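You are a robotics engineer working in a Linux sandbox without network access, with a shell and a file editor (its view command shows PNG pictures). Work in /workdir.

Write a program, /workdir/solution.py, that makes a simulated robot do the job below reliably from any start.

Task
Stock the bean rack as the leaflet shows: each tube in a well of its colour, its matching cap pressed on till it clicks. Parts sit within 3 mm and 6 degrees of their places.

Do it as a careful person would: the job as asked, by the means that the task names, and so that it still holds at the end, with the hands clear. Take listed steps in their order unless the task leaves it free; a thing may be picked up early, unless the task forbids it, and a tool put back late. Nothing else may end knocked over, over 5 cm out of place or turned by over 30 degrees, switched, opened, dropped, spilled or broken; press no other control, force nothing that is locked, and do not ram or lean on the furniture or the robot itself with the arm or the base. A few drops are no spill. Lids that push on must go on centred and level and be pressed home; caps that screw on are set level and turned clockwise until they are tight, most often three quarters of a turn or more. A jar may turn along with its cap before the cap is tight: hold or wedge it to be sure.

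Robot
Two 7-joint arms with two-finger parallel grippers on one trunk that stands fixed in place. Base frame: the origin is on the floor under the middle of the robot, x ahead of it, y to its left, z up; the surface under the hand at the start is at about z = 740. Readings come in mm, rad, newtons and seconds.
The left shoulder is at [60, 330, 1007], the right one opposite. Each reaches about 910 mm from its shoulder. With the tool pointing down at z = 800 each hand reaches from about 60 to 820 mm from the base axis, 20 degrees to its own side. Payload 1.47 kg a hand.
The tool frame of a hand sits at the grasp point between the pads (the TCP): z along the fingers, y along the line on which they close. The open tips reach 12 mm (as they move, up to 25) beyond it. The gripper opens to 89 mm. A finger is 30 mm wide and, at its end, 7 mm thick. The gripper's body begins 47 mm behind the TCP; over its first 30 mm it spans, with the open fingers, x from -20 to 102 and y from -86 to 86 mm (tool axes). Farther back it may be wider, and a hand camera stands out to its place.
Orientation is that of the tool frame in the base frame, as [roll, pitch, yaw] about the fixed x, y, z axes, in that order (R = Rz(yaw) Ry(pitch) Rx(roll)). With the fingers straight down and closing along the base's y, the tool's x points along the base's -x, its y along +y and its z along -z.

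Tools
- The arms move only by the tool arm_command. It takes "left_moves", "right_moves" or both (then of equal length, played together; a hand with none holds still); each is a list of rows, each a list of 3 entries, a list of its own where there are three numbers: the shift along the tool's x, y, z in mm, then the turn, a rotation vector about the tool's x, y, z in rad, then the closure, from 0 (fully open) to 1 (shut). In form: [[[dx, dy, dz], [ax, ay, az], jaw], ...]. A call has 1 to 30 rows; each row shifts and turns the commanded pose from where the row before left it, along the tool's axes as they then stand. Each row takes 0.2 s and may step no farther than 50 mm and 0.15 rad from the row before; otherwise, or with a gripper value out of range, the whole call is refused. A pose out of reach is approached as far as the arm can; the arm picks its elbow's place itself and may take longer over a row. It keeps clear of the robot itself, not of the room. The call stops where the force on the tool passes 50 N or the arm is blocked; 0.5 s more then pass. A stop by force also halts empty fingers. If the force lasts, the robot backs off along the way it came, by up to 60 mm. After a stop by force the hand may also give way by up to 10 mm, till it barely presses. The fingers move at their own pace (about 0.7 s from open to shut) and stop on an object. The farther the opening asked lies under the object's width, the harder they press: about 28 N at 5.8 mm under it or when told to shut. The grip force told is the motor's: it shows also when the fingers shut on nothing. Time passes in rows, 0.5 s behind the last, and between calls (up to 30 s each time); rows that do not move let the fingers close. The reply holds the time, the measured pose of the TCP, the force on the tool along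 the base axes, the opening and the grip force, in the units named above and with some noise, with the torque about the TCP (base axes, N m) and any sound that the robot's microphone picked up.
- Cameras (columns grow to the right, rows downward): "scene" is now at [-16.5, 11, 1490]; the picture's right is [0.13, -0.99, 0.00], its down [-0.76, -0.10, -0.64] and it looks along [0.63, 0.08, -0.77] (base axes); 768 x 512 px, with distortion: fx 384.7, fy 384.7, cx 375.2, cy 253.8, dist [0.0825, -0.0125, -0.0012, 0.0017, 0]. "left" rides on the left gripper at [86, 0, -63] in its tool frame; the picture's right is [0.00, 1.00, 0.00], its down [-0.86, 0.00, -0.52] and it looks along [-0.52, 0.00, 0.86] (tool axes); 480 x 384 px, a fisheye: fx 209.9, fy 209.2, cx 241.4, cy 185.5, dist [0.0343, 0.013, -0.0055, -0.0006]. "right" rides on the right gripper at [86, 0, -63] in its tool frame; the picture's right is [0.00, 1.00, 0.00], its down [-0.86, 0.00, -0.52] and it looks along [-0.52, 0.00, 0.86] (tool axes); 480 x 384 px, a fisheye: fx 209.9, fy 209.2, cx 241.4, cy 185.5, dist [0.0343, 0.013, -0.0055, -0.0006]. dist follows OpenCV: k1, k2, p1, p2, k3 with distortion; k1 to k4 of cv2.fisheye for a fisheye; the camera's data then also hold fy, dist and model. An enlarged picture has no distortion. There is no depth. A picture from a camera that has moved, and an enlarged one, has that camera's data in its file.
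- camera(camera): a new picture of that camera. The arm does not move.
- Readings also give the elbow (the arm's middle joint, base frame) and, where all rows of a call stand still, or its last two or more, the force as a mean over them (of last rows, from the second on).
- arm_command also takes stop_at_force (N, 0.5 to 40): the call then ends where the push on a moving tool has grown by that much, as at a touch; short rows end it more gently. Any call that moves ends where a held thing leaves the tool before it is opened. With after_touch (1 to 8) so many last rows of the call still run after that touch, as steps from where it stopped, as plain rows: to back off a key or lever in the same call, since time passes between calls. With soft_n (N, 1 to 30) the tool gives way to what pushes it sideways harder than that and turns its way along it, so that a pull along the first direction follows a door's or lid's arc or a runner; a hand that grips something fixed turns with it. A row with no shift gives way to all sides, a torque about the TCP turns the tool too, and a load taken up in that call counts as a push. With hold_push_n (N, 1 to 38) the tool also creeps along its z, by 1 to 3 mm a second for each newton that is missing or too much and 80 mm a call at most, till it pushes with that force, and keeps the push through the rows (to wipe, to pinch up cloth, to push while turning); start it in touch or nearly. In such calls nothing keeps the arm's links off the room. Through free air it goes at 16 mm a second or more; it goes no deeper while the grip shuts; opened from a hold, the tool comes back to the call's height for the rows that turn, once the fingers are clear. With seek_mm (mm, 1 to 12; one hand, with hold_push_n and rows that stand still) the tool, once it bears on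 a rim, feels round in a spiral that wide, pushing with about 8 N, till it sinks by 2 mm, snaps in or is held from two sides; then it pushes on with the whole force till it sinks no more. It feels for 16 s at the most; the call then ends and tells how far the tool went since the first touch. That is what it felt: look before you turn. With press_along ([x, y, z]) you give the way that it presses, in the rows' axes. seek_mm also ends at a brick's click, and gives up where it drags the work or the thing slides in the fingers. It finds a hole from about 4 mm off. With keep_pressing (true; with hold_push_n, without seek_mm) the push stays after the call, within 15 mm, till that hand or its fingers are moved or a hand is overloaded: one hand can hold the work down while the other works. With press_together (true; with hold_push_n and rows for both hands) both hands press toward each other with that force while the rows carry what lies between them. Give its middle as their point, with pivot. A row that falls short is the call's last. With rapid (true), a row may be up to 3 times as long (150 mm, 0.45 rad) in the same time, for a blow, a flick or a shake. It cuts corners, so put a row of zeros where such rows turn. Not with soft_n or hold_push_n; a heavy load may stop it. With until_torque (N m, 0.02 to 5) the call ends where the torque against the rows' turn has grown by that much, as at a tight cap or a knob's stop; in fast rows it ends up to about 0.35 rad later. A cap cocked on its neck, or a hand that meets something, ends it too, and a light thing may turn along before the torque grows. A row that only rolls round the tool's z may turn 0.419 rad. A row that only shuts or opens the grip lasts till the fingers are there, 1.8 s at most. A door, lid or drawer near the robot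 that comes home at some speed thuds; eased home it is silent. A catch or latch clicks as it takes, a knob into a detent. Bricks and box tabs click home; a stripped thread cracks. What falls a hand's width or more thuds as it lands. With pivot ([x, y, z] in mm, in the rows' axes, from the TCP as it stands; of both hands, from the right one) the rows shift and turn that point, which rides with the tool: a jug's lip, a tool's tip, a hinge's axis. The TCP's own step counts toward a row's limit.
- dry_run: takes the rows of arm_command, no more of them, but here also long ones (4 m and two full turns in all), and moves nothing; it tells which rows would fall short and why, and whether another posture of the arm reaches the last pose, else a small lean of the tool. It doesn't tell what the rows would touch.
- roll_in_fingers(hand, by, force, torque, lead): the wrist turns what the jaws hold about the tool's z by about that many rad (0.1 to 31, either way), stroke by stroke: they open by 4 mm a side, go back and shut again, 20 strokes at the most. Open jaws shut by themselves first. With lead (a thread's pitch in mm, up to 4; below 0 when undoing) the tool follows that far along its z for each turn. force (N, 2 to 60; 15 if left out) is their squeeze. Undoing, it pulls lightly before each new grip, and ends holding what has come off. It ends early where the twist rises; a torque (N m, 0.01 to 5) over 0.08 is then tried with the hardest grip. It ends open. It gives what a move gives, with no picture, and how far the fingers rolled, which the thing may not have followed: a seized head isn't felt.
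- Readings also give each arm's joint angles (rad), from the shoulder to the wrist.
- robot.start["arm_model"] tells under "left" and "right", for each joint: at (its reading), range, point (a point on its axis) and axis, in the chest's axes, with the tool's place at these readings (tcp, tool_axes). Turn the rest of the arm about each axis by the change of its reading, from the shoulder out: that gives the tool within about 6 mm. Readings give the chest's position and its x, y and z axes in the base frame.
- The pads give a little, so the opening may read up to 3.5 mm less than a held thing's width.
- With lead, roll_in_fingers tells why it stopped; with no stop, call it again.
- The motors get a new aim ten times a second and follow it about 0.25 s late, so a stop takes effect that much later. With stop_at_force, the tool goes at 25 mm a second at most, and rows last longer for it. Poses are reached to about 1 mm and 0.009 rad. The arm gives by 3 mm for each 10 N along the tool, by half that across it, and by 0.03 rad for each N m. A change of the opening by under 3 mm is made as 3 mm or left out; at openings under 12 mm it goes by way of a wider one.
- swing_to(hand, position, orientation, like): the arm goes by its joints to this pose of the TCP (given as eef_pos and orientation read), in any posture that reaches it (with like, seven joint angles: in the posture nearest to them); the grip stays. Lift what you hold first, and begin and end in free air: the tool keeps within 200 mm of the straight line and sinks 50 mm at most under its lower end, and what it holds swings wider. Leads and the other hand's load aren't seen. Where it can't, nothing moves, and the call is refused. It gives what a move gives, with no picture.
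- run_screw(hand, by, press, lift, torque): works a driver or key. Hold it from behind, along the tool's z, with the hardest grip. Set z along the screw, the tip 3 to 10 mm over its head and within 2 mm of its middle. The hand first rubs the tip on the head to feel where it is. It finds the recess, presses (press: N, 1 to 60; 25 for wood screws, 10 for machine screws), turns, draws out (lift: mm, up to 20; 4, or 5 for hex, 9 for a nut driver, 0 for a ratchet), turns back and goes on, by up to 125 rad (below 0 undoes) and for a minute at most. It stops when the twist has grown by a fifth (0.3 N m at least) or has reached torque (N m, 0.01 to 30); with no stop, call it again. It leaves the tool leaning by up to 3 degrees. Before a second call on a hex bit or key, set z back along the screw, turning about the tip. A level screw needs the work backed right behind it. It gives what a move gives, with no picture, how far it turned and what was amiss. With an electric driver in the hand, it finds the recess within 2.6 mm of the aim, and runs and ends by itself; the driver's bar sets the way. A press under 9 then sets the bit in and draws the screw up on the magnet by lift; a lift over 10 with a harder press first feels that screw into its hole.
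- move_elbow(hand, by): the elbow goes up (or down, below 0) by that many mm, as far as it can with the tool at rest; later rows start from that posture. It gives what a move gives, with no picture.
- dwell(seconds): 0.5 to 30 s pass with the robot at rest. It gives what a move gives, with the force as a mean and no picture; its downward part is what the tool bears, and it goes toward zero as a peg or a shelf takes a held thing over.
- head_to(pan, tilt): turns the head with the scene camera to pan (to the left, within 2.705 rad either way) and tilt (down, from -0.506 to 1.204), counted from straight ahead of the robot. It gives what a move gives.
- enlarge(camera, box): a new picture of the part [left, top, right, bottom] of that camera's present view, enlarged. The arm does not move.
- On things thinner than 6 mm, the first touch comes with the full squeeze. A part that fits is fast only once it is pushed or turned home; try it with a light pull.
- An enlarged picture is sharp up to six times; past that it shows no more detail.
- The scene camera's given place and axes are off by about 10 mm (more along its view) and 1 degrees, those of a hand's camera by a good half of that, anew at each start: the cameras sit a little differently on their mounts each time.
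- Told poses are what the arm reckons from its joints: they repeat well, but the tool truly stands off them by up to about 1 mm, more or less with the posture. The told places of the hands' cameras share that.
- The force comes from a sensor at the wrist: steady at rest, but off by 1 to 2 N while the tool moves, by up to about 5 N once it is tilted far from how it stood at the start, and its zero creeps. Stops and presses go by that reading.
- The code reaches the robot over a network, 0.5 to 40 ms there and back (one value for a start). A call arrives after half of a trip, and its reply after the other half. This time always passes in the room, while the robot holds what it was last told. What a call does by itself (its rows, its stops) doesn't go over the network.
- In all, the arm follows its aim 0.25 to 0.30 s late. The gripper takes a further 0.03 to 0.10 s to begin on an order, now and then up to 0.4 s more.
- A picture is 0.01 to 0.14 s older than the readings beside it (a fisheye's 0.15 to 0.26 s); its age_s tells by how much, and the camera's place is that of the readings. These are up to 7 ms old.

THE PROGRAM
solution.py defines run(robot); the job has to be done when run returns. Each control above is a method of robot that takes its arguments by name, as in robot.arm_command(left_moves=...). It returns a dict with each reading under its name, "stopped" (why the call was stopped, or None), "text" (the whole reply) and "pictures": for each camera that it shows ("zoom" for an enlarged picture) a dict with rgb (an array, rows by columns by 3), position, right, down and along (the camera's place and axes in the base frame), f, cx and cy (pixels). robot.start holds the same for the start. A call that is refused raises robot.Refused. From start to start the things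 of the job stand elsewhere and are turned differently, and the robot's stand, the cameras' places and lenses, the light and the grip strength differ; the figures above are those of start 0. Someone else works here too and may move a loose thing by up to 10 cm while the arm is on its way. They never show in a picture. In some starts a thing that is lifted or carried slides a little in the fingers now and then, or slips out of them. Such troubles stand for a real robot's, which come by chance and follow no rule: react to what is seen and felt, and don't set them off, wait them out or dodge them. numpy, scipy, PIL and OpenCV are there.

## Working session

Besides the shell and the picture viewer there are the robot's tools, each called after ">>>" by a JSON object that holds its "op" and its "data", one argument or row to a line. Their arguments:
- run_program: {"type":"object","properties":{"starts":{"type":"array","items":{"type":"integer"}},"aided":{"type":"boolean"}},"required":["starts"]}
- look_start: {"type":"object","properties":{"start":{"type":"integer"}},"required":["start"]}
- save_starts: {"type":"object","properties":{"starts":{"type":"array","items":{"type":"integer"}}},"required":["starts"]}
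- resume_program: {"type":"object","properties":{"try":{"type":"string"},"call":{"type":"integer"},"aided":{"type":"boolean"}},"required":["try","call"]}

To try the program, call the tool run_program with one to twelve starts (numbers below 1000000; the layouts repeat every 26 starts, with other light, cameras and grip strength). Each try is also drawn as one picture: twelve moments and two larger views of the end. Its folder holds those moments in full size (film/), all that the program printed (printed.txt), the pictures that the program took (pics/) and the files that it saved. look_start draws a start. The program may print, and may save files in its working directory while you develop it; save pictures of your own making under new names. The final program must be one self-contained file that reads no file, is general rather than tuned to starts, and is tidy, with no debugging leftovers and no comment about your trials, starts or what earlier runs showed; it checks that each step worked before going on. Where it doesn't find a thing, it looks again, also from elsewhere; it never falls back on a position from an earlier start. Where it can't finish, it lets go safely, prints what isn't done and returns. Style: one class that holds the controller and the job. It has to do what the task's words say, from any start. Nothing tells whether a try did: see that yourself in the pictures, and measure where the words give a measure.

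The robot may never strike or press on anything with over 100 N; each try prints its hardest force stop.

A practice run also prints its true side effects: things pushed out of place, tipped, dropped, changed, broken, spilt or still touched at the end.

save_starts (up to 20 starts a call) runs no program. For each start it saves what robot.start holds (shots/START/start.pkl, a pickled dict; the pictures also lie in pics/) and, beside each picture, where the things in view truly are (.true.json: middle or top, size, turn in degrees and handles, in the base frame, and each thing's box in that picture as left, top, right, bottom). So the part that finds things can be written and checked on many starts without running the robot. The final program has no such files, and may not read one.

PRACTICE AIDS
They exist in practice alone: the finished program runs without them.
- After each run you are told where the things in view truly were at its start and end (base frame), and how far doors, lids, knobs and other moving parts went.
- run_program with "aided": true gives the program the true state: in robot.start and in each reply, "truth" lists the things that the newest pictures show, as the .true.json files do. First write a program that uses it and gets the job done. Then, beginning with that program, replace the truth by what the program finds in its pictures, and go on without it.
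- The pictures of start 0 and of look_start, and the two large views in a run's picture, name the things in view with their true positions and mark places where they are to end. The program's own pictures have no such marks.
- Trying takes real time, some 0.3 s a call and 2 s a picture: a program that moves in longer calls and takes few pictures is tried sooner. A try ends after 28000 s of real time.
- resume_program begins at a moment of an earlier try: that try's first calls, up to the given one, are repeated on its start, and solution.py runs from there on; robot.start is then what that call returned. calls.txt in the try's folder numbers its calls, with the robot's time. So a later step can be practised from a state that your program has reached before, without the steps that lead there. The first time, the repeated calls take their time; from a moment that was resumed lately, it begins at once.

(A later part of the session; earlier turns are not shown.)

```bash
cd /workdir/dev && cat src/00_head.py src/10_camera.py src/20_scene.py
```

```text
"""Stock the bean rack as its leaflet shows.

The leaflet's order: the outer, then the inner tubes of the high row, their caps in the same order,
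the tubes of the low row, their caps, the mister and last the funnel.

Lengths are in mm and poses in the base frame. A part is a body of revolution, placed by the middle
of its underside (base) and the unit vector towards its top (axis).
"""
from contextlib import suppress
from functools import reduce
from itertools import combinations, islice, pairwise, product
from types import SimpleNamespace as Record

import cv2
import numpy as np
from scipy.optimize import least_squares
from scipy.spatial.transform import Rotation

UP = np.array([0.0, 0.0, 1.0])
SIDE = {"left": 1, "right": -1}
COLOURS = ("red", "green", "blue")

# The furniture and the rack. The rack's x runs along it, its y towards the high row.
TABLE_Z = 740.0
BOARD_SIZE, BOARD_HEIGHT = 216.0, 10.0
COLLAR_RADIUS, COLLAR_HEIGHT = 21.5, 10.0
WOOD_RGB = np.array([1.34, 1.0, 0.67])
WORK_AREA = np.array([[x, y, z] for x in (190, 970) for y in (-720, 760) for z in (TABLE_Z, TABLE_Z + 150)])
LEAFLET_AREA = np.array([[x, y, z] for x in (620, 1050) for y in (-480, 480) for z in (TABLE_Z, TABLE_Z + 340)])
LEAFLET_WIDTH, LEAFLET_LEAN = 423.0, np.radians(29.5)
RACK_HALF = np.array([138.0, 56.0])
HIGH_TIER, LOW_TIER, WELL_DEPTH = 46.0, 28.0, 18.0
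WELLS = np.array([[54.0 * (i - 1.5), 28.0, HIGH_TIER] for i in range(4)]
                 + [[54.0 * (i - 2), -28.0, LOW_TIER] for i in range(5)])
RINGED_WELLS = (0, 1, 2, 3, 5, 6, 7)
RING_MIDDLES, RING_RADII = WELLS[list(RINGED_WELLS)], (17.0, 21.9)
RACK_LEEWAY, RACK_OPENING = (46.0, np.radians(28)), 72.0
STEPS = (("tube", (0, 3)), ("tube", (1, 2)), ("cap", (0, 3)), ("cap", (1, 2)),
         ("tube", (5, 6, 7)), ("cap", (5, 6, 7)), ("mister", (4,)), ("funnel", (8,)))
SEATS = [(kind, well) for kind, wells in STEPS for well in wells]
CAP_OVERLAP = 11.5
PRESS_GAP, PUSH_GAP, HARDEST_PRESS = 6.0, 7.0, 43.0
TRIES = 6

# The parts. profile: its corners (height, radius); slope: that of its axis when it lies on its side;
# solid: cylinders (from, to, radius) that enclose it; grips: those that it is taken by; mark: the one that it is
# measured by; skin: cones (from, radius, to, radius, look, weight) that it is recognised by.
# A part without a colour also has rims (height, radius) that show as edges, and a wall's thickness.
SHAPES = {
    "tube": Record(
        height=98.0, profile=[(0, 15.3), (98, 15.3)], slope=0.0,
        solid=[(0, 98, 15.3)], grips=[(14, 98, 15.0)], mark=(47.9, 66.1, 15.2),
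        skin=[(48, 15.3, 66, 15.3, "own", 1.0), (5, 11, 46, 11, "dark", 0.3),
              (68, 11, 80, 11, "dark", 0.3), (90, 9, 98, 9, "dark", -0.3)]),
    "cap": Record(
        height=17.0, profile=[(0, 18.0), (17, 18.0)], slope=0.0,
        solid=[(0, 17, 18.0)], grips=[(0, 17, 18.0)], mark=(0.0, 16.6, 17.6),
        skin=[(0, 17.6, 17, 17.6, "own", 1.0), (17, 17.6, 17, 0, "own", 1.0), (0, 0, 0, 17.6, "own", 1.0)]),
    "mister": Record(
        height=92.0, profile=[(0, 15.0), (57, 15.0), (65, 9.5), (80, 9.5), (81, 6.5), (92, 6.5)], slope=0.0,
        solid=[(0, 63, 15.2), (63, 80, 10.0), (80, 92, 6.5)],
        grips=[(20, 57, 15.0), (66, 80, 9.5)], mark=(25.0, 47.0, 15.2),
        skin=[(25, 15.2, 47, 15.2, "label", 1.0), (0, 15, 25, 15, "amber", 0.7), (47, 15, 57, 15, "amber", 0.7),
              (57, 15, 65, 9.5, "amber", 0.7), (0, 0, 0, 15, "amber", 0.7), (66, 9.5, 80, 9.5, "black", 1.0),
              (81, 6.5, 92, 6.5, "black", 1.0), (80, 9.5, 92, 0, "black", 0.5)],
        rims=[(0.4, 14.8), (25, 15.2), (47, 15.2), (91.8, 6.3)], wall=16.0),
    "funnel": Record(
        height=46.0, profile=[(0, 15.0), (22, 15.0), (38, 25.0), (46, 25.0)], slope=0.263,
        solid=[(0, 24, 15.0), (24, 31, 20.0), (31, 46, 25.0)],
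        grips=[(38, 46, 25.0), (1, 20, 15.0)], mark=(46.0, 46.0, 25.0),
        skin=[(46, 25, 46, 21, "mirror", 2.0), (46, 21, 46, 0, "grey", 0.3), (0, 15, 22, 15, "mirror", 0.8),
              (22, 15, 38, 25, "mirror", 0.8), (38, 25, 46, 25, "mirror", 0.8)],
        rims=[(46, 25.0), (46, 22.5), (0, 15.0), (0, 12.5)], wall=2.5),
}
TELLING_LOOKS = {**dict.fromkeys(COLOURS, ("tube", "cap")),
                 "label": ("mister",), "amber": ("mister",), "grey": ("funnel",)}

# The hand, in its tool frame.
CAMERA_AT = np.array([86.0, 0.0, -63.0])
CAMERA_AXES = np.array([[0.0, -0.857, -0.515], [1.0, 0.0, 0.0], [0.0, -0.515, 0.857]])
CLEAR_SIGHT = np.array([-0.242, 0.0, 0.970])
FULL_OPENING = 88.8
FINGER_PLAY = 8.0
# Boxes (x, y and z from and to). A finger's are measured outward from its pad and from its tip.
FINGER_BOXES = [(-16, 16, 0, 7.3, -39.5, 0), (-8.5, 8.5, 7.3, 14.3, -46, -8.5), (-14.5, 14.5, 4, 17.5, -53, -39.5),
                (-10, 10, 17, 26, -60, -45), (-10, 10, 26, 35, -68, -53), (-7, 7, 35, 51, -80, -63)]
BODY_BOXES = [(-22, 30, -52, 52, -77, -47), (-37, 37, -52, 52, -150, -77), (-56, -33, -25, 25, -120, -83),
              (76, 107, -14, 14, -90, -57), (36, 80, -6, 6, -125, -80), (-50, 50, -50, 50, -185, -150),
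              (-40, 40, -40, 40, -310, -185)]
LEANS = np.radians([0, *(sign * lean for lean in (10, 20, 32, 45, 55, 70, 90, 110, 124, 135) for sign in (1, -1))])
STEEPEST_TILT = np.radians(60)
FULL_STRETCH, WRIST_BEHIND, WRIST_ASIDE = 636.0, 250.0, 67.0
FINGERS_DOWN = np.diag([1.0, -1.0, -1.0])

# The left arm; the right one is its mirror image. Views are offsets of the hand's camera from what it looks at.
SHOULDER = np.array([60.0, 330.0, 1007.0])
PARKING = np.array([330.0, 520.0, 1030.0])
CRUISING_Z = TABLE_Z + 135
UP_AND_IN = np.array([0.0, -0.8, 0.0, 0.4, 0.0, 0.0, 0.0])
HEAD_TILT = 0.86
CALIBRATION_VIEWS = ((-60, 130, 290, 1.2), (-140, 0, 210, 0.0), (-90, -110, 260, -1.2), (-60, 140, 340, 0.0))
SURVEY_VIEWS = ((-110, -220, 330), (-90, 240, 330))

# Heights of everything on the table are mapped in 1 mm cells, widened by each of these margins.
MAP_ORIGIN, MAP_SHAPE = np.array([100.0, -850.0]), (1020, 1700)
MARGINS = (1, 3, 6, 10, 22)
MARGIN_COSTS = np.array([np.inf, 4.0, 1.5, 0.5, 0.0])


def unit(vector):
    vector = np.asarray(vector, float)
    return vector / np.maximum(np.linalg.norm(vector, axis=-1, keepdims=True), 1e-9)


def turn(rotation_vector):
    return Rotation.from_rotvec(rotation_vector).as_matrix()


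def angle_between(a, b):
    return np.arccos(np.clip(np.sum(unit(a) * unit(b), axis=-1), -1, 1))


def shortest_turn(a, b):
    """The rotation that takes direction a to direction b."""
    return turn(unit(np.cross(a, b)) * angle_between(a, b)[..., None])


def frame_along(axis):
    """Axes (columns) whose z is the given direction and whose y is level."""
    y = unit(np.cross(UP, axis) + [0.0, 1e-7, 0.0])
    return np.stack([np.cross(y, axis), y, axis], axis=-1)


def circle(count, start=0.0, span=2 * np.pi):
    """Unit vectors in the xy plane, spread evenly over an arc."""
    angles = start + span * (np.arange(count) + 0.5) / count
    return np.column_stack([np.cos(angles), np.sin(angles), np.zeros(count)])


def box_points(boxes, spacing):
    """Points on the surfaces of boxes."""
    clouds = []
    for box in np.reshape(boxes, (-1, 3, 2)):
        ticks = [np.linspace(low, high, int(np.ceil((high - low) / spacing)) + 1) for low, high in box]
        grid = np.array(list(product(*ticks)))
        clouds.append(grid[np.any((grid == box[:, 0]) | (grid == box[:, 1]), axis=1)])
    return np.vstack(clouds)


def sample(image, pixels):
    """Bilinear values of an image at pixels of any shape (..., 2); NaN outside it."""
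    flat = np.nan_to_num(pixels, nan=-9).reshape(-1, 2).clip(-9, 3e4).astype(np.float32)
    grid = np.pad(flat, ((0, -len(flat) % 1024), (0, 0))).reshape(-1, 1024, 2)
    values = cv2.remap(image, grid, None, cv2.INTER_LINEAR, borderValue=(np.nan,) * 4)
    return values.reshape(-1, *image.shape[2:])[:len(flat)].reshape(*pixels.shape[:-1], *image.shape[2:])


class BeanRackStocker:
    """Sees, plans and moves. A failed action raises RuntimeError, and its step is then tried afresh."""

    def __init__(self, robot):
        self.robot = robot
        self.reading = dict(robot.start)
        self.random = np.random.default_rng(1)
        self.lenses = dict(robot.start["pictures"])
        self.mount = {camera: np.zeros(6) for camera in ("scene", *SIDE)}
        self.gains = {}
        self.jaw = {hand: 0.0 for hand in SIDE}
        self.clicks = 0
        self.held = {hand: None for hand in SIDE}
        self.parked = set()
        self.rack = None
        self.leaflet = None
        self.boards = []
        self.collars = []
        self.bare_table = None
        self.loose = []
        self.stocked = {}
        self.clicked = set()
        self.setbacks = 0

    def call(self, control, **arguments):
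        reply = getattr(self.robot, control)(**arguments)
        self.reading.update(reply)
        self.clicks += any(line.startswith("heard") and ("snap" in line or "click" in line)
                           for line in reply["text"].splitlines())
        return reply

    def pose(self, hand):
        axes = Rotation.from_euler("xyz", self.reading[hand + "_orientation"]).as_matrix()
        return np.array(self.reading[hand + "_eef_pos"]), axes

    # ------------------------------------------------------------------ pictures

    def told_camera(self, camera):
        if camera in SIDE:
            position, axes = self.pose(camera)
            return position + axes @ CAMERA_AT, axes @ CAMERA_AXES
        lens = self.lenses[camera]
        return lens["position"], np.column_stack([lens["right"], lens["down"], lens["along"]])

    def true_camera(self, camera, told):
        """A camera's place and axes, with the error of its mount taken out."""
        position, axes = told
        return position + axes @ self.mount[camera][:3], axes @ turn(self.mount[camera][3:])

    def lens_box(self, camera, low, high):
        """The box of the distorted picture whose enlargement covers these undistorted directions."""
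        lens = self.lenses[camera]
        grid = np.stack(np.meshgrid(*np.linspace(low, high, 7).T), axis=-1).reshape(-1, 2)
        matrix = np.array([[lens["f"], 0, lens["cx"]], [0, lens["fy"], lens["cy"]], [0, 0, 1]])
        if lens["model"] == "fisheye":
            pixels = cv2.fisheye.distortPoints(grid[None], matrix, lens["dist"])
        else:
            rays = np.column_stack([grid, np.ones(len(grid))])
            pixels = cv2.projectPoints(rays, np.zeros(3), np.zeros(3), matrix, lens["dist"])[0]
        u, v = np.moveaxis(pixels.reshape(7, 7, 2), 2, 0)
        size = np.array(lens["rgb"].shape[1::-1])
        first = np.clip([u[:, 0].max() - 2, v[0].max() - 2], 0, size - 12)
        last = np.clip([u[:, -1].min() + 2, v[-1].min() + 2], first + 12, size)
        return [float(edge) for edge in (*first, *last)]

    def look(self, camera, points, tiles=(1, 1)):
        """An undistorted view that shows the points, pieced together from enlarged pictures."""
        self.call("dwell", seconds=0.5)
        position, axes = self.true_camera(camera, self.told_camera(camera))
        seen = (points - position) @ axes
        field = np.array([1.3, 1.1] if camera in SIDE else [0.92, 0.62])
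        directions = np.clip(seen[:, :2] / np.maximum(seen[:, 2:], 1.0), -field, field)
        low, high = directions.min(axis=0), directions.max(axis=0)
        step = (high - low) / tiles
        pictures = []
        for index in np.ndindex(*tiles):
            box = self.lens_box(camera, low + step * index, low + step * index + step)
            pictures.append(self.call("enlarge", camera=camera, box=box)["pictures"]["zoom"])
        picture = pictures[0] if len(pictures) == 1 else self.stitch(pictures, low, high)
        return self.make_view(camera, picture)

    @staticmethod
    def stitch(pictures, low, high):
        """Blend enlarged pictures of one camera, which share their axes, into one."""
        f = np.median([picture["f"] for picture in pictures])
        size = tuple(int(extent) + 2 for extent in (high - low) * f)
        centre = -low * f
        total, weights = np.zeros((*size[::-1], 3), np.float32), np.zeros(size[::-1], np.float32)
        for picture in pictures:
            scale = f / picture["f"]
            shift = centre - scale * np.array([picture["cx"], picture["cy"]])
            warp = np.column_stack([np.eye(2) * scale, shift])
            rows, columns = (np.minimum(np.arange(n), np.arange(n)[::-1]) for n in picture["rgb"].shape[:2])
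            weight = cv2.warpAffine(np.minimum.outer(rows, columns).astype(np.float32), warp, size)
            total += weight[..., None] * cv2.warpAffine(picture["rgb"], warp, size, borderMode=cv2.BORDER_REPLICATE)
            weights += weight
        rgb = np.where(weights[..., None] > 0, total / np.maximum(weights, 1e-6)[..., None], np.nan)
        return dict(pictures[-1], rgb=rgb, f=f, cx=centre[0], cy=centre[1])

    def make_view(self, camera, picture):
        """A view balanced in colour and brightness on the table's wood, as this camera first saw it."""
        rgb = picture["rgb"].astype(np.float32)
        if camera not in self.gains:
            pixels = rgb[::4, ::4].reshape(-1, 3)
            warmth = (pixels[:, 0] - pixels[:, 2]) / (pixels[:, 0] + pixels[:, 2] + 1)
            wood = pixels[(np.abs(warmth - 0.34) < 0.14) & (pixels[:, 1] > 0.62 * pixels[:, 0])]
            self.gains[camera] = 130 * WOOD_RGB / np.median(wood, axis=0)
        told = picture["position"], np.column_stack([picture["right"], picture["down"], picture["along"]])
        return Record(camera=camera, told=told, f=picture["f"], centre=np.array([picture["cx"], picture["cy"]]),
                      rgb=cv2.GaussianBlur(rgb * self.gains[camera].astype(np.float32), (0, 0), 0.6), maps={})

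    def eye(self, view):
        return self.true_camera(view.camera, view.told)[0]

    def project(self, view, points):
        position, axes = self.true_camera(view.camera, view.told)
        seen = (points - position) @ axes
        return seen[..., :2] / np.maximum(seen[..., 2:], 1e-3) * view.f + view.centre

    def shows(self, view, point):
        """Whether a point and what lies within 20 mm of it are in a view."""
        pixels = self.project(view, point + np.vstack([np.eye(3), -np.eye(3)]) * 20)
        return bool(np.isfinite(sample(view.rgb, pixels)).all())

    def rays(self, view, pixels):
        axes = self.true_camera(view.camera, view.told)[1]
        flat = (np.asarray(pixels, float) - view.centre) / view.f
        return unit(np.concatenate([flat, np.ones_like(flat[..., :1])], axis=-1) @ axes.T)

    def at_height(self, view, pixels, z):
        eye, rays = self.eye(view), self.rays(view, pixels)
        return eye + rays * (z - eye[2]) / np.minimum(rays[..., 2:], -1e-3)

    def pixels_per_mm(self, view, point):
        position, axes = self.true_camera(view.camera, view.told)
        return view.f / max((point - position) @ axes[:, 2], 20.0)

    def cue(self, view, look):
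< truncated lines 296-364 >
...= peak[:, None] + np.arange(9)
        colours = np.nan_to_num(sample(view.rgb, pixels[rows[:, None], window]))
        slope = np.einsum("nkc,nc->nk", np.diff(colours, axis=1), colours[:, -1] - colours[:, 0])
        slope = np.maximum(slope - 0.25 * slope.max(axis=1, keepdims=True), 0) + 1e-9
        return points, normals, np.sum(slope * (offsets[window[:, 1:]] - step / 2), axis=1) / slope.sum(axis=1), found

    def fit(self, views, outline_of, origin, axes, slack, reaches, slack_axes=np.eye(3)):
        """Move a body's frame till its outline lies on the edges in the views.

        outline_of(origin, axes, eye) gives the pieces of the outline; slack is the expected error of the
        first guess (three shifts, three turns). Also returns the share of the outline on an edge in each view."""
        first_origin, first_axes, shares = origin, axes, []
        basis = np.kron(np.eye(2), slack_axes)
        stiffness = basis / np.square(slack) @ basis.T
        for reach in reaches:
            traces = [(index, self.trace(view, *piece, reach)) for index, view in enumerate(views)
                      for piece in outline_of(origin, axes, self.eye(view)) if len(piece[0])]
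            owners = np.concatenate([np.full(len(trace[0]), index) for index, trace in traces])
            points, normals, misses, found = (np.concatenate(column) for column in zip(*(t for _, t in traces)))
            jacobian = np.hstack([normals, np.cross(points - origin, normals)])
            moved = np.concatenate([origin - first_origin, Rotation.from_matrix(axes @ first_axes.T).as_rotvec()])
            trust = found * np.array([1.0 if view.camera in SIDE else 0.15 for view in views])[owners]
            change = np.zeros(6)
            for scale in (reach, reach / 2, reach / 4, reach / 4):
                weights = trust / (1 + ((misses - jacobian @ change) / scale) ** 2) ** 2 / (0.3 + scale) ** 2
                change = np.linalg.solve((jacobian.T * weights) @ jacobian + stiffness,
                                         (jacobian.T * weights) @ misses - stiffness @ moved)
            origin, axes = origin + change[:3], turn(change[3:]) @ axes
            on_edge = found & (np.abs(misses - jacobian @ change) < 0.55 * reach)
            shares = np.bincount(owners, on_edge) / np.bincount(owners)
        return origin, axes, shares
    # ------------------------------------------------------------------ the rack, the leaflet and the table

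    def on_rack(self, points):
        return self.rack.origin + np.asarray(points) @ self.rack.axes.T

    def rack_yaw(self):
        return np.arctan2(self.rack.axes[1, 0], self.rack.axes[0, 0])

    @staticmethod
    def ring_outline(origin, axes, _eye):
        radial = np.tile(circle(32), (2 * len(RINGED_WELLS), 1))
        centres = np.repeat(RING_MIDDLES, 64, axis=0)
        radii = np.tile(np.repeat(RING_RADII, 32), len(RINGED_WELLS))[:, None]
        outwards = radial * np.sign(radii - np.mean(RING_RADII))
        points = origin + (centres + radii * radial) @ axes.T
        return [(points, np.cross(UP, radial) @ axes.T, outwards @ axes.T, "ring")]

    def ring_match(self, view, origins, yaws):
        """How well the pattern of rings and stocked caps, at each origin and yaw, matches the colours in a view."""
        blur, match = 2 * self.pixels_per_mm(view, origins.mean(axis=0)), 0.0
        for well in RINGED_WELLS:
            look = self.rack.colours[well] if self.rack else "ring"
            spots = WELLS[well] + np.vstack([circle(10) * np.mean(RING_RADII), circle(2) * 3])
            if ("cap", well) in self.stocked:
                spots = self.stocked["cap", well].base + UP * SHAPES["cap"].height + circle(10) * 14
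            colourful = cv2.GaussianBlur((self.cue(view, look) > 0).astype(np.float32), (0, 0), blur)
            points = origins[:, None] + spots @ turn(np.outer(-yaws, UP))
            values = np.nan_to_num(sample(colourful, self.project(view, points)))
            match += np.sqrt(np.maximum(values[:, :10].mean(axis=1) - values[:, 10:].sum(axis=1) / 2, 0))
        return match

    def best_ring_pose(self, view, origins, yaws):
        """Climb from the best of the given rack poses to the best match near them."""
        for spread in (6.0, 4.0, 2.5, 1.5, 0.0):
            match = self.ring_match(view, origins, yaws)
            best = np.repeat(np.argsort(-match)[:20], 40)
            noise = self.random.normal(size=(len(best), 3)) * spread
            origins, yaws = origins[best] + noise * [1, 1, 0], yaws[best] + noise[:, 2] / 70
        return origins[0], turn(UP * yaws[0])

    def find_rack(self, view):
        """Seek the rack anywhere in a view; its rings' colours are read the first time."""
        _, _, stats, centres = cv2.connectedComponentsWithStats((self.cue(view, "ring") > 0).astype(np.uint8))
        spots = self.at_height(view, centres[1:][stats[1:, cv2.CC_STAT_AREA] > 40], TABLE_Z + HIGH_TIER)
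        spots = spots[np.all((spots > WORK_AREA[0]) & (spots < WORK_AREA[-1]), axis=1)]
        yaws = np.arange(0, 2 * np.pi, 0.06)
        wells = np.einsum("nij,wj->wni", turn(np.outer(yaws, UP)), RING_MIDDLES * [1, 1, 0] + UP * HIGH_TIER)
        origins = (spots[:, None, None] - wells).reshape(-1, 3)
        if not len(origins):
            raise RuntimeError("no rack in view")
        if self.stocked:
            origins = self.rack.origin + self.random.normal(size=(60000, 3)) * [50, 50, 0]
            yaws = self.rack_yaw() + self.random.normal(size=len(origins)) * 0.25
        origin, axes = self.best_ring_pose(view, origins, np.resize(yaws, len(origins)))
        slack = [9, 9, 0.1, 1e-4, 1e-4, 0.1]
        origin, axes, shares = self.fit([view], self.ring_outline, origin, axes, slack, (4, 3, 2))
        if shares[0] < 0.25:
            raise RuntimeError("no rack in view")
        colours = self.rack.colours if self.rack else {}
        self.rack = Record(origin=origin, axes=axes, colours=colours)
        for well in set(RINGED_WELLS) - set(colours):
            pixels = self.project(view, self.on_rack(WELLS[well] + circle(40) * np.mean(RING_RADII)))
            colours[well] = max(COLOURS, key=lambda colour: np.sum(sample(self.cue(view, colour), pixels) > 0))

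    def in_plain_sight(self, view, points):
        """Which of the points a view shows, hidden neither by a stocked or held part nor by the fingers."""
        rays = points[:, None] + unit(self.eye(view) - points)[:, None] * np.arange(2, 200, 5.0)[:, None]
        visible = np.isfinite(sample(view.rgb, self.project(view, points))[:, 0])
        for part in self.stocked_parts() + [self.held_part(hand) for hand in SIDE if self.held[hand]]:
            visible &= self.distance_to(part, rays).min(axis=1) > 0.5
        if view.camera in SIDE:
            (position, axes), opening = self.pose(view.camera), self.reading[view.camera + "_grip_width"]
            rays = (rays - position) @ axes
            rays[..., 1] = np.abs(rays[..., 1])
            for box in np.reshape(FINGER_BOXES, (-1, 3, 2)) + [[0], [opening / 2], [self.tip_length(opening)]]:
                visible &= ~np.all((rays > box[:, 0] - 1.5) & (rays < box[:, 1] + 1.5), axis=2).any(axis=1)
        return visible

    def follow_rack(self, view, least_share=0.3):
        """Update the rack's pose on the rings that a view shows. Returns how much higher it seems to stand."""
        visible = self.in_plain_sight(view, self.ring_outline(self.rack.origin, self.rack.axes, None)[0][0])
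        if visible.sum() < 30:
            return 0.0

        def visible_outline(*frame):
            return [(*(column[visible] for column in piece[:3]), piece[3]) for piece in self.ring_outline(*frame)]

        slack, reaches = [2.5, 2.5, 0.8, 1e-4, 1e-4, 0.01], (3, 2, 1.2, 1)
        origin, axes, shares = self.fit([view], visible_outline, self.rack.origin, self.rack.axes, slack, reaches)
        if shares[0] < least_share and visible.sum() > 90:
            raise RuntimeError("the rack is no longer where it was")
        if shares[0] < 0.45:
            return 0.0
        self.rack.origin, self.rack.axes = np.append(origin[:2], TABLE_Z), turn(UP * np.arctan2(axes[1, 0], axes[0, 0]))
        return origin[2] - TABLE_Z

    def rings_seen(self, view):
        """A view's camera and told pose, and the rings' middles in that camera's frame; None if they do not show."""
        noise = self.random.normal(size=(1500, 3))
        origins, yaws = self.rack.origin + noise * [18, 18, 0], self.rack_yaw() + noise[:, 2] * 0.04
        origin, axes = self.best_ring_pose(view, origins, yaws)
        slack = [30, 30, 30, 0.05, 0.05, 0.08]
        origin, axes, shares = self.fit([view], self.ring_outline, origin, axes, slack, (5, 3, 2, 1.2, 1.0))
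        if shares[0] < 0.45:
            return None
        position, camera_axes = self.true_camera(view.camera, view.told)
        return view.camera, view.told, (origin + RING_MIDDLES @ axes.T - position) @ camera_axes

    def calibrate(self, sightings):
        """Find the rack's pose and the mounts' errors that make all these sightings of its rings agree."""
        cameras = sorted({camera for camera, _, _ in sightings})
        expected = np.array([6.0, 6.0, 8.0, 0.012, 0.012, 0.012])

        def misfit(values):
            self.rack.origin, self.rack.axes = np.append(values[:2], TABLE_Z), turn(UP * values[2])
            self.mount.update(zip(cameras, values[3:].reshape(-1, 6) * expected))
            terms = [values[3:] * 0.7]
            for camera, told, rings in sightings:
                position, axes = self.true_camera(camera, told)
                terms.append((position + rings @ axes.T - self.on_rack(RING_MIDDLES)).ravel())
            return np.concatenate(terms)

        mounts = [self.mount[camera] / expected for camera in cameras]
        guess = np.concatenate([self.rack.origin[:2], [self.rack_yaw()], *mounts])
        misses = misfit(least_squares(misfit, guess, loss="soft_l1", x_scale="jac").x)[6 * len(cameras):]
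        if len(sightings) < 2 * len(CALIBRATION_VIEWS) or np.sqrt(np.mean(misses ** 2)) > 1.2:
            raise RuntimeError("the views of the rack do not agree")

    def find_leaflet(self, view):
        """The leaflet is the pale four-sided sheet that stands on the table, leaning back."""
        light = np.nan_to_num(view.rgb.mean(axis=2)) * (self.cue(view, "grey") > 0)
        for share in (0.7, 0.6, 0.8, 0.5):
            pale = (light > share * np.percentile(light, 98)).astype(np.uint8)
            contours, _ = cv2.findContours(cv2.morphologyEx(pale, cv2.MORPH_CLOSE, np.ones((5, 5))),
                                           cv2.RETR_EXTERNAL, cv2.CHAIN_APPROX_SIMPLE)
            for contour in sorted(contours, key=cv2.contourArea, reverse=True)[:3]:
                hull = cv2.convexHull(contour).astype(np.float32)
                if len(hull) < 4:
                    continue
                quad = cv2.approxPolyN(hull, 4).reshape(4, 2)
                filled = cv2.contourArea(contour) / cv2.contourArea(quad)
                quad = quad[np.argsort(quad[:, 1])]
                top, foot = (pair[np.argsort(pair[:, 0])] for pair in (quad[:2], quad[2:]))
                foot, rays, eye = self.at_height(view, foot, TABLE_Z + 2), self.rays(view, top), self.eye(view)
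                along = unit(foot[1] - foot[0])
                normal = turn(-along * LEAFLET_LEAN) @ np.cross(along, UP)
                corners = np.vstack([foot, eye + rays * ((foot[0] - eye) @ normal / (rays @ normal))[:, None]])
                widths = np.linalg.norm(corners[1::2] - corners[::2], axis=1)
                if filled > 0.7 and np.abs(widths - LEAFLET_WIDTH).max() < 35:
                    self.leaflet = Record(corners=corners, along=along, normal=normal)
                    return
        raise RuntimeError("no leaflet in view")

    def plan_view(self, view, image, z):
        """An image of the view as it would look from above at height z: 2 mm a pixel, x down the rows."""
        x, y = np.meshgrid(np.arange(0, 1200, 2.0), np.arange(-1000, 1000, 2.0), indexing="ij")
        return sample(image, self.project(view, np.stack([x, y, np.full_like(x, z)], axis=-1)))

    @staticmethod
    def from_plan(cells):
        return np.asarray(cells, float)[..., ::-1] * 2 + [0, -1000]

    def map_boards(self, views):
        """Find the two square boards that the parts came on, and the wooden collars on them."""
        top, size = TABLE_Z + BOARD_HEIGHT, int(BOARD_SIZE / 2)
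        votes = np.nan_to_num([self.plan_view(view, self.cue(view, "board"), top) for view in views], nan=-1)
        votes = np.sort(votes, axis=0)[-2:].mean(axis=0).astype(np.float32)
        self.boards, inside = [], np.zeros(votes.shape, np.uint8)
        rows, middle, squares = slice(200, 450), int(self.rack.origin[1] + 1000) // 2, []
        for degrees in range(-45, 45):
            kernel = np.zeros((size * 3 // 2 + 1,) * 2, np.float32)
            box = cv2.boxPoints(((0, 0), (size, size), degrees))
            cv2.fillConvexPoly(kernel, np.round(16 * (box + len(kernel) // 2)).astype(np.int32), 1, shift=4)
            match = cv2.filter2D(votes, -1, kernel / kernel.sum())[rows]
            for side, columns in enumerate((slice(middle - 240, middle), slice(middle, middle + 240))):
                _, best, _, cell = cv2.minMaxLoc(match[:, columns])
                squares.append((side, best, box + cell + [columns.start, rows.start]))
        for side in (0, 1):
            _, best, box = max((square for square in squares if square[0] == side), key=lambda square: square[1])
            if best > -0.2:
                self.boards.append(self.from_plan(box))
                cv2.fillConvexPoly(inside, box.astype(np.int32), 1)
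        radius = 2 * np.hypot(*np.mgrid[-14:15, -14:15])
        rim, beside = np.abs(radius - 19) < 1.3, (np.abs(radius - 14.5) < 1.3) | (np.abs(radius - 23.5) < 1.3)
        kernel = (beside / beside.sum() - rim / rim.sum()).astype(np.float32)
        response = 0
        for view in views:
            shade = self.plan_view(view, self.cue(view, "shade"), top + COLLAR_HEIGHT)
            shade = np.nan_to_num(shade - cv2.blur(np.nan_to_num(shade), (15, 15)))
            response = response + cv2.filter2D(np.clip(shade, -0.08, 0.08), -1, kernel) / len(views)
        peaks = (response == cv2.dilate(response, np.ones((17, 17)))) & (response > 0.017) & (inside > 0)
        self.collars = list(self.from_plan(np.argwhere(peaks)[:, ::-1]))

    def map_bare_table(self, view):
        """For each spot of the plan, how far the table's wood lies bare around it."""
        red, green, blue = cv2.split(cv2.GaussianBlur(self.plan_view(view, view.rgb, TABLE_Z), (0, 0), 1.5))
        wood = (np.abs(green - 0.745 * red) < 0.07 * red) & (np.abs(blue - 0.5 * red) < 0.11 * red) & (green > 62)
        self.bare_table = 2 * cv2.distanceTransform(np.pad(wood, 1).astype(np.uint8), cv2.DIST_L2, 5)[1:-1, 1:-1]
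```

>>> {"op": "run_program", "data": {
  "starts": [24,25,55,58,61,63],
  "aided": false
}}

```text
start 24: the program ran to its end; ended at 1564 s after 1370 calls; force stops 0; side effects: none; picture: runs/017_start24/film.png
truly, at the start (base frame, mm): tube rack middle [607.0, 131.0, 763.0], turned -4.0 degrees; bean tube middle [842.0, 487.0, 755.0], turned -90.0 degrees; bean tube middle [661.0, 591.0, 755.0], turned 1.0 degrees; bean tube middle [758.0, 369.0, 799.0], turned -129.0 degrees; bean tube middle [622.0, 433.0, 799.0], turned 162.0 degrees; bean tube middle [634.0, 314.0, 799.0], turned 116.0 degrees; bean tube middle [710.0, 582.0, 755.0], turned -179.0 degrees; bean tube middle [618.0, 386.0, 799.0], turned -5.0 degrees; dosing funnel middle [513.0, -99.0, 763.0], turned -10.0 degrees; bean mister middle [576.0, 248.0, 755.0], turned 180.0 degrees; tube cap middle [767.0, -231.0, 758.0], turned -47.0 degrees; tube cap middle [609.0, -44.0, 756.0], turned 69.0 degrees; tube cap middle [674.0, -244.0, 758.0], turned -92.0 degrees; tube cap middle [566.0, -242.0, 758.0], turned 33.0 degrees; tube cap middle [772.0, -57.0, 755.0], turned -49.0 degrees; tube cap middle [694.0, -56.0, 758.0], turned 134.0 degrees
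truly, at the end (base frame, mm): tube rack middle [607.0, 131.0, 763.0], turned -4.0 degrees; bean tube middle [689.0, 153.0, 817.0], turned 48.0 degrees; bean tube middle [659.0, 100.0, 799.0], turned -177.0 degrees; bean tube middle [551.0, 107.0, 799.0], turned 141.0 degrees; bean tube middle [528.0, 165.0, 817.0], turned 89.0 degrees; bean tube middle [636.0, 157.0, 817.0], turned 102.0 degrees; bean tube middle [605.0, 104.0, 799.0], turned -135.0 degrees; bean tube middle [582.0, 161.0, 817.0], turned -20.0 degrees; dosing funnel middle [713.0, 96.0, 773.0], turned 17.0 degrees; bean mister middle [497.0, 111.0, 796.0], turned 92.0 degrees; tube cap middle [605.0, 104.0, 844.0], turned -61.0 degrees; tube cap middle [659.0, 100.0, 844.0], turned 144.0 degrees; tube cap middle [636.0, 157.0, 862.0], turned -48.0 degrees; tube cap middle [528.0, 165.0, 862.0], turned 138.0 degrees; tube cap middle [551.0, 107.0, 844.0], turned -32.0 degrees; tube cap middle [689.0, 153.0, 862.0], turned 118.0 degrees

start 25: the program ran to its end; ended at 1587 s after 1409 calls; force stops 0; side effects: none; picture: runs/017_start25/film.png
truly, at the start (base frame, mm): tube rack middle [627.0, -68.0, 763.0], turned 179.0 degrees; bean tube middle [496.0, 258.0, 755.0], turned 90.0 degrees; bean tube middle [730.0, 332.0, 799.0], turned -90.0 degrees; bean tube middle [479.0, 339.0, 755.0], turned 90.0 degrees; bean tube middle [725.0, 93.0, 755.0], turned -2.0 degrees; bean tube middle [614.0, 263.0, 799.0], turned 163.0 degrees; bean tube middle [479.0, 151.0, 755.0], turned -89.0 degrees; bean tube middle [828.0, 409.0, 755.0], turned 124.0 degrees; dosing funnel middle [522.0, -298.0, 763.0], turned -29.0 degrees; bean mister middle [630.0, 216.0, 796.0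], turned 93.0 degrees; tube cap middle [730.0, -310.0, 758.0], turned -90.0 degrees; tube cap middle [718.0, -373.0, 758.0], turned 121.0 degrees; tube cap middle [660.0, -382.0, 758.0], turned -90.0 degrees; tube cap middle [539.0, -406.0, 754.0], turned 145.0 degrees; tube cap middle [541.0, -192.0, 753.0], turned 84.0 degrees; tube cap middle [718.0, -220.0, 758.0], turned -51.0 degrees
truly, at the end (base frame, mm): tube rack middle [627.0, -68.0, 763.0], turned 179.0 degrees; bean tube middle [546.0, -94.0, 817.0], turned 123.0 degrees; bean tube middle [654.0, -96.0, 817.0], turned -135.0 degrees; bean tube middle [682.0, -40.0, 799.0], turned 152.0 degrees; bean tube middle [628.0, -39.0, 799.0], turned -37.0 degrees; bean tube middle [600.0, -95.0, 817.0], turned -170.0 degrees; bean tube middle [708.0, -96.0, 817.0], turned -163.0 degrees; bean tube middle [574.0, -38.0, 799.0], turned -94.0 degrees; dosing funnel middle [520.0, -38.0, 773.0], turned 92.0 degrees; bean mister middle [736.0, -41.0, 796.0], turned 19.0 degrees; tube cap middle [628.0, -39.0, 844.0], turned -75.0 degrees; tube cap middle [654.0, -96.0, 862.0], turned 123.0 degrees; tube cap middle [682.0, -40.0, 844.0], turned -46.0 degrees; tube cap middle [708.0, -96.0, 862.0], turned 82.0 degrees; tube cap middle [600.0, -95.0, 862.0], turned 157.0 degrees; tube cap middle [546.0, -94.0, 862.0], turned -22.0 degrees

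start 55: the program ran to its end; ended at 1486 s after 1328 calls; force stops 0; side effects: none; picture: runs/017_start55/film.png
truly, at the start (base frame, mm): tube rack middle [688.0, 11.0, 763.0], turned -3.0 degrees; bean tube middle [617.0, 212.0, 799.0], turned 116.0 degrees; bean tube middle [745.0, 368.0, 799.0], turned 25.0 degrees; bean tube middle [681.0, 482.0, 755.0], turned -179.0 degrees; bean tube middle [779.0, 108.0, 755.0], turned 36.0 degrees; bean tube middle [764.0, 201.0, 799.0], turned 77.0 degrees; bean tube middle [528.0, 412.0, 755.0], turned 91.0 degrees; bean tube middle [748.0, 262.0, 799.0], turned 180.0 degrees; dosing funnel middle [560.0, -249.0, 763.0], turned -26.0 degrees; bean mister middle [628.0, 299.0, 796.0], turned 37.0 degrees; tube cap middle [809.0, -172.0, 758.0], turned -131.0 degrees; tube cap middle [727.0, -155.0, 758.0], turned -84.0 degrees; tube cap middle [710.0, -332.0, 758.0], turned -90.0 degrees; tube cap middle [591.0, -378.0, 753.0], turned 177.0 degrees; tube cap middle [640.0, -151.0, 758.0], turned -2.0 degrees; tube cap middle [772.0, -334.0, 758.0], turned 39.0 degrees
truly, at the end (base frame, mm): tube rack middle [658.0, 19.0, 763.0], turned -25.0 degrees; bean tube middle [597.0, 79.0, 817.0], turned 100.0 degrees; bean tube middle [646.0, 57.0, 817.0], turned -4.0 degrees; bean tube middle [598.0, 17.0, 799.0], turned -29.0 degrees; bean tube middle [647.0, -6.0, 799.0], turned -113.0 degrees; bean tube middle [695.0, 33.0, 817.0], turned 30.0 degrees; bean tube middle [744.0, 11.0, 817.0], turned -17.0 degrees; bean tube middle [696.0, -28.0, 799.0], turned -166.0 degrees; dosing funnel middle [745.0, -52.0, 773.0], turned -48.0 degrees; bean mister middle [549.0, 39.0, 796.0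], turned 40.0 degrees; tube cap middle [647.0, -6.0, 844.0], turned 169.0 degrees; tube cap middle [696.0, -28.0, 844.0], turned -99.0 degrees; tube cap middle [598.0, 17.0, 844.0], turned 15.0 degrees; tube cap middle [597.0, 79.0, 862.0], turned -179.0 degrees; tube cap middle [695.0, 33.0, 862.0], turned 88.0 degrees; tube cap middle [744.0, 11.0, 862.0], turned 53.0 degrees

start 58: the program ran to its end; ended at 1355 s after 1274 calls; force stops 0; side effects: none; picture: runs/017_start58/film.png
truly, at the start (base frame, mm): tube rack middle [551.0, 62.0, 763.0], turned 179.0 degrees; bean tube middle [735.0, 536.0, 755.0], turned -6.0 degrees; bean tube middle [784.0, 305.0, 755.0], turned -91.0 degrees; bean tube middle [509.0, 451.0, 799.0], turned -34.0 degrees; bean tube middle [562.0, 359.0, 799.0], turned -60.0 degrees; bean tube middle [563.0, 540.0, 755.0], turned 1.0 degrees; bean tube middle [609.0, 288.0, 799.0], turned 27.0 degrees; bean tube middle [643.0, 373.0, 799.0], turned 86.0 degrees; dosing funnel middle [466.0, -200.0, 760.0], turned 81.0 degrees; bean mister middle [502.0, 329.0, 796.0], turned -26.0 degrees; tube cap middle [711.0, -229.0, 758.0], turned -14.0 degrees; tube cap middle [627.0, -146.0, 758.0], turned 171.0 degrees; tube cap middle [593.0, -295.0, 758.0], turned -101.0 degrees; tube cap middle [545.0, -122.0, 758.0], turned 13.0 degrees; tube cap middle [714.0, -302.0, 758.0], turned -85.0 degrees; tube cap middle [680.0, -103.0, 758.0], turned 6.0 degrees
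truly, at the end (base frame, mm): tube rack middle [551.0, 62.0, 763.0], turned 179.0 degrees; bean tube middle [552.0, 90.0, 799.0], turned 174.0 degrees; bean tube middle [498.0, 91.0, 799.0], turned 34.0 degrees; bean tube middle [524.0, 35.0, 817.0], turned -82.0 degrees; bean tube middle [631.0, 33.0, 817.0], turned -91.0 degrees; bean tube middle [606.0, 89.0, 799.0], turned -2.0 degrees; bean tube middle [469.0, 36.0, 817.0], turned -4.0 degrees; bean tube middle [578.0, 34.0, 817.0], turned 55.0 degrees; dosing funnel middle [444.0, 92.0, 773.0], turned 69.0 degrees; bean mister middle [659.0, 88.0, 796.0], turned -11.0 degrees; tube cap middle [552.0, 90.0, 844.0], turned 16.0 degrees; tube cap middle [498.0, 91.0, 844.0], turned 127.0 degrees; tube cap middle [606.0, 89.0, 844.0], turned -57.0 degrees; tube cap middle [631.0, 33.0, 862.0], turned -15.0 degrees; tube cap middle [524.0, 35.0, 862.0], turned -130.0 degrees; tube cap middle [469.0, 36.0, 862.0], turned 36.0 degrees

start 61: the program ran to its end; ended at 1368 s after 1264 calls; force stops 0; side effects: none; picture: runs/017_start61/film.png
truly, at the start (base frame, mm): tube rack middle [608.0, -34.0, 763.0], turned -9.0 degrees; bean tube middle [572.0, 258.0, 799.0], turned 114.0 degrees; bean tube middle [492.0, 378.0, 755.0], turned -97.0 degrees; bean tube middle [597.0, 330.0, 799.0], turned -94.0 degrees; bean tube middle [681.0, 157.0, 799.0], turned -36.0 degrees; bean tube middle [603.0, 157.0, 799.0], turned -26.0 degrees; bean tube middle [848.0, 417.0, 755.0], turned 174.0 degrees; bean tube middle [640.0, 427.0, 755.0], turned -1.0 degrees; dosing funnel middle [591.0, -295.0, 773.0], turned 61.0 degrees; bean mister middle [754.0, 146.0, 796.0], turned 169.0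 degrees; tube cap middle [759.0, -324.0, 758.0], turned 95.0 degrees; tube cap middle [615.0, -210.0, 758.0], turned -13.0 degrees; tube cap middle [648.0, -428.0, 755.0], turned -68.0 degrees; tube cap middle [667.0, -348.0, 758.0], turned -24.0 degrees; tube cap middle [729.0, -400.0, 758.0], turned -105.0 degrees; tube cap middle [763.0, -199.0, 755.0], turned 4.0 degrees
truly, at the end (base frame, mm): tube rack middle [609.0, -34.0, 763.0], turned -9.0 degrees; bean tube middle [533.0, 7.0, 817.0], turned 99.0 degrees; bean tube middle [587.0, -2.0, 817.0], turned 176.0 degrees; bean tube middle [640.0, -11.0, 817.0], turned -126.0 degrees; bean tube middle [693.0, -20.0, 817.0], turned -52.0 degrees; bean tube middle [551.0, -53.0, 799.0], turned -101.0 degrees; bean tube middle [604.0, -62.0, 799.0], turned 65.0 degrees; bean tube middle [658.0, -71.0, 799.0], turned 72.0 degrees; dosing funnel middle [711.0, -79.0, 773.0], turned 20.0 degrees; bean mister middle [498.0, -45.0, 796.0], turned -175.0 degrees; tube cap middle [693.0, -20.0, 862.0], turned 139.0 degrees; tube cap middle [658.0, -71.0, 844.0], turned -28.0 degrees; tube cap middle [640.0, -11.0, 862.0], turned 51.0 degrees; tube cap middle [533.0, 7.0, 862.0], turned 92.0 degrees; tube cap middle [551.0, -53.0, 844.0], turned -62.0 degrees; tube cap middle [604.0, -62.0, 844.0], turned 53.0 degrees

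start 63: the program ran to its end; ended at 1317 s after 1226 calls; force stops 0; side effects: none; picture: runs/017_start63/film.png
truly, at the start (base frame, mm): tube rack middle [706.0, 34.0, 763.0], turned -92.0 degrees; bean tube middle [684.0, 482.0, 755.0], turned -178.0 degrees; bean tube middle [767.0, 477.0, 755.0], turned -180.0 degrees; bean tube middle [766.0, 331.0, 799.0], turned -127.0 degrees; bean tube middle [686.0, 345.0, 799.0], turned 7.0 degrees; bean tube middle [672.0, 275.0, 799.0], turned 98.0 degrees; bean tube middle [568.0, 211.0, 799.0], turned -127.0 degrees; bean tube middle [607.0, 320.0, 799.0], turned 115.0 degrees; dosing funnel middle [494.0, -233.0, 763.0], turned -136.0 degrees; bean mister middle [498.0, 377.0, 755.0], turned -89.0 degrees; tube cap middle [758.0, -259.0, 758.0], turned 93.0 degrees; tube cap middle [676.0, -142.0, 756.0], turned 97.0 degrees; tube cap middle [660.0, -332.0, 758.0], turned -90.0 degrees; tube cap middle [682.0, -262.0, 758.0], turned -64.0 degrees; tube cap middle [730.0, -332.0, 758.0], turned -90.0 degrees; tube cap middle [730.0, -188.0, 758.0], turned -90.0 degrees
truly, at the end (base frame, mm): tube rack middle [706.0, 34.0, 763.0], turned -92.0 degrees; bean tube middle [679.0, 35.0, 799.0], turned 17.0 degrees; bean tube middle [677.0, -19.0, 799.0], turned -49.0 degrees; bean tube middle [680.0, 89.0, 799.0], turned -142.0 degrees; bean tube middle [732.0, -48.0, 817.0], turned -19.0 degrees; bean tube middle [734.0, 6.0, 817.0], turned 38.0 degrees; bean tube middle [737.0, 114.0, 817.0], turned -128.0 degrees; bean tube middle [735.0, 60.0, 817.0], turned 39.0 degrees; dosing funnel middle [675.0, -72.0, 773.0], turned -72.0 degrees; bean mister middle [682.0, 143.0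, 796.0], turned -111.0 degrees; tube cap middle [679.0, 35.0, 844.0], turned 152.0 degrees; tube cap middle [677.0, -19.0, 844.0], turned -144.0 degrees; tube cap middle [734.0, 6.0, 862.0], turned -33.0 degrees; tube cap middle [737.0, 114.0, 862.0], turned -126.0 degrees; tube cap middle [680.0, 89.0, 844.0], turned -32.0 degrees; tube cap middle [732.0, -48.0, 862.0], turned -46.0 degrees
```

```bash
cd /workdir/runs; for d in 017_*; do echo "== $d"; ls $d | tr '\n' ' ' | cut -c1-200; echo; grep -cE "heard: snap" $d/out.txt; grep -E "FAIL|SLID|END|Not done|stocked\.|rack move|Traceback| push |t180" $d/out.txt | cut -c1-220; done; rm -rf /workdir/runs/017_*/pics
```

```text
== 017_start24
calls.txt film film.png out.txt pics printed.txt s0074_overview.pkl s0099_preinspect.pkl s0099_survey.pkl s0112_inspect.pkl s0116_sight.pkl s0120_sight.pkl s0128_held.pkl s0136_held.pkl s0150_preinspe

7
  99   71.2 rack move [0. 0. 0.] 0.0 at [606.51 131.4  740.  ] -4.5
 711  767.4 push left red tube [711.1 533.4 755.3] t90.0 sh[0.96 0.93] cost 2.7 [704.75 510.39 782.91] [-0.55 57.    0.  ]
 717  786.3     push [702.8 568.6 781.4] [0.5, -0.6, -1.5] False
 718  787.3     push [703.2 561.  781.5] [0.6, -0.2, -1.6] False
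The rack is stocked.
1370 1564.1 END cpu 197 rss 388
== 017_start25
calls.txt film film.png out.txt pics printed.txt s0074_overview.pkl s0099_preinspect.pkl s0099_survey.pkl s0111_inspect.pkl s0115_sight.pkl s0118_sight.pkl s0124_held.pkl s0128_preinspect.pkl s0140_in

7
  99   70.1 rack move [0. 0. 0.] 0.0 at [627.84 -67.69 740.  ] 179.3
 375  417.1 FAIL cap 0 the red cap is no longer where it was
 928 1054.2 FAIL tube 7 the blue tube is no longer where it was
The rack is stocked.
1409 1586.8 END cpu 246 rss 408
== 017_start55
calls.txt film film.png out.txt pics printed.txt s0074_overview.pkl s0099_survey.pkl s0121_overview.pkl s0146_survey.pkl s0168_overview.pkl s0193_preinspect.pkl s0193_survey.pkl s0206_inspect.pkl s021

7
  99   68.5 rack move [-30.  -0.  -0.] -18.0 at [687.4   10.87 740.  ] -2.4
 146  145.4 rack move [-13.16   7.19  -0.  ] -18.0 at [664.58  13.93 740.  ] -15.7
 193  222.4 rack move [0. 0. 0.] 0.0 at [657.89  19.55 740.  ] -24.7
The rack is stocked.
1328 1485.7 END cpu 232 rss 405
== 017_start58
calls.txt film film.png out.txt pics printed.txt s0074_overview.pkl s0099_preinspect.pkl s0099_survey.pkl s0112_inspect.pkl s0116_sight.pkl s0122_sight.pkl s0128_held.pkl s0137_held.pkl s0165_preinspe

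7
  99   66.4 rack move [0. 0. 0.] 0.0 at [550.84  62.03 740.  ] 179.6
 516  509.4 FAIL cap 2 the green cap is no longer where it was
The rack is stocked.
1274 1354.6 END cpu 211 rss 390
== 017_start61
calls.txt film film.png out.txt pics printed.txt s0074_overview.pkl s0099_preinspect.pkl s0099_survey.pkl s0112_inspect.pkl s0116_sight.pkl s0122_sight.pkl s0131_held.pkl s0139_held.pkl s0150_preinspe

7
  99   66.5 rack move [0. 0. 0.] 0.0 at [608.61 -34.41 740.  ] -9.5
The rack is stocked.
1264 1367.7 END cpu 187 rss 387
== 017_start63
calls.txt film film.png out.txt pics printed.txt s0074_overview.pkl s0099_preinspect.pkl s0099_survey.pkl s0112_inspect.pkl s0116_sight.pkl s0120_sight.pkl s0126_held.pkl s0135_held.pkl s0145_preinspe

7
  99   67.8 rack move [0. 0. 0.] 0.0 at [706.71  34.6  740.  ] -91.5
 334  336.8     SLID from red cap [735.2 114.3 891.3] t0.1 to red cap [736.4 115.5 893.5] t4.0
The rack is stocked.
1226 1316.8 END cpu 181 rss 378
```

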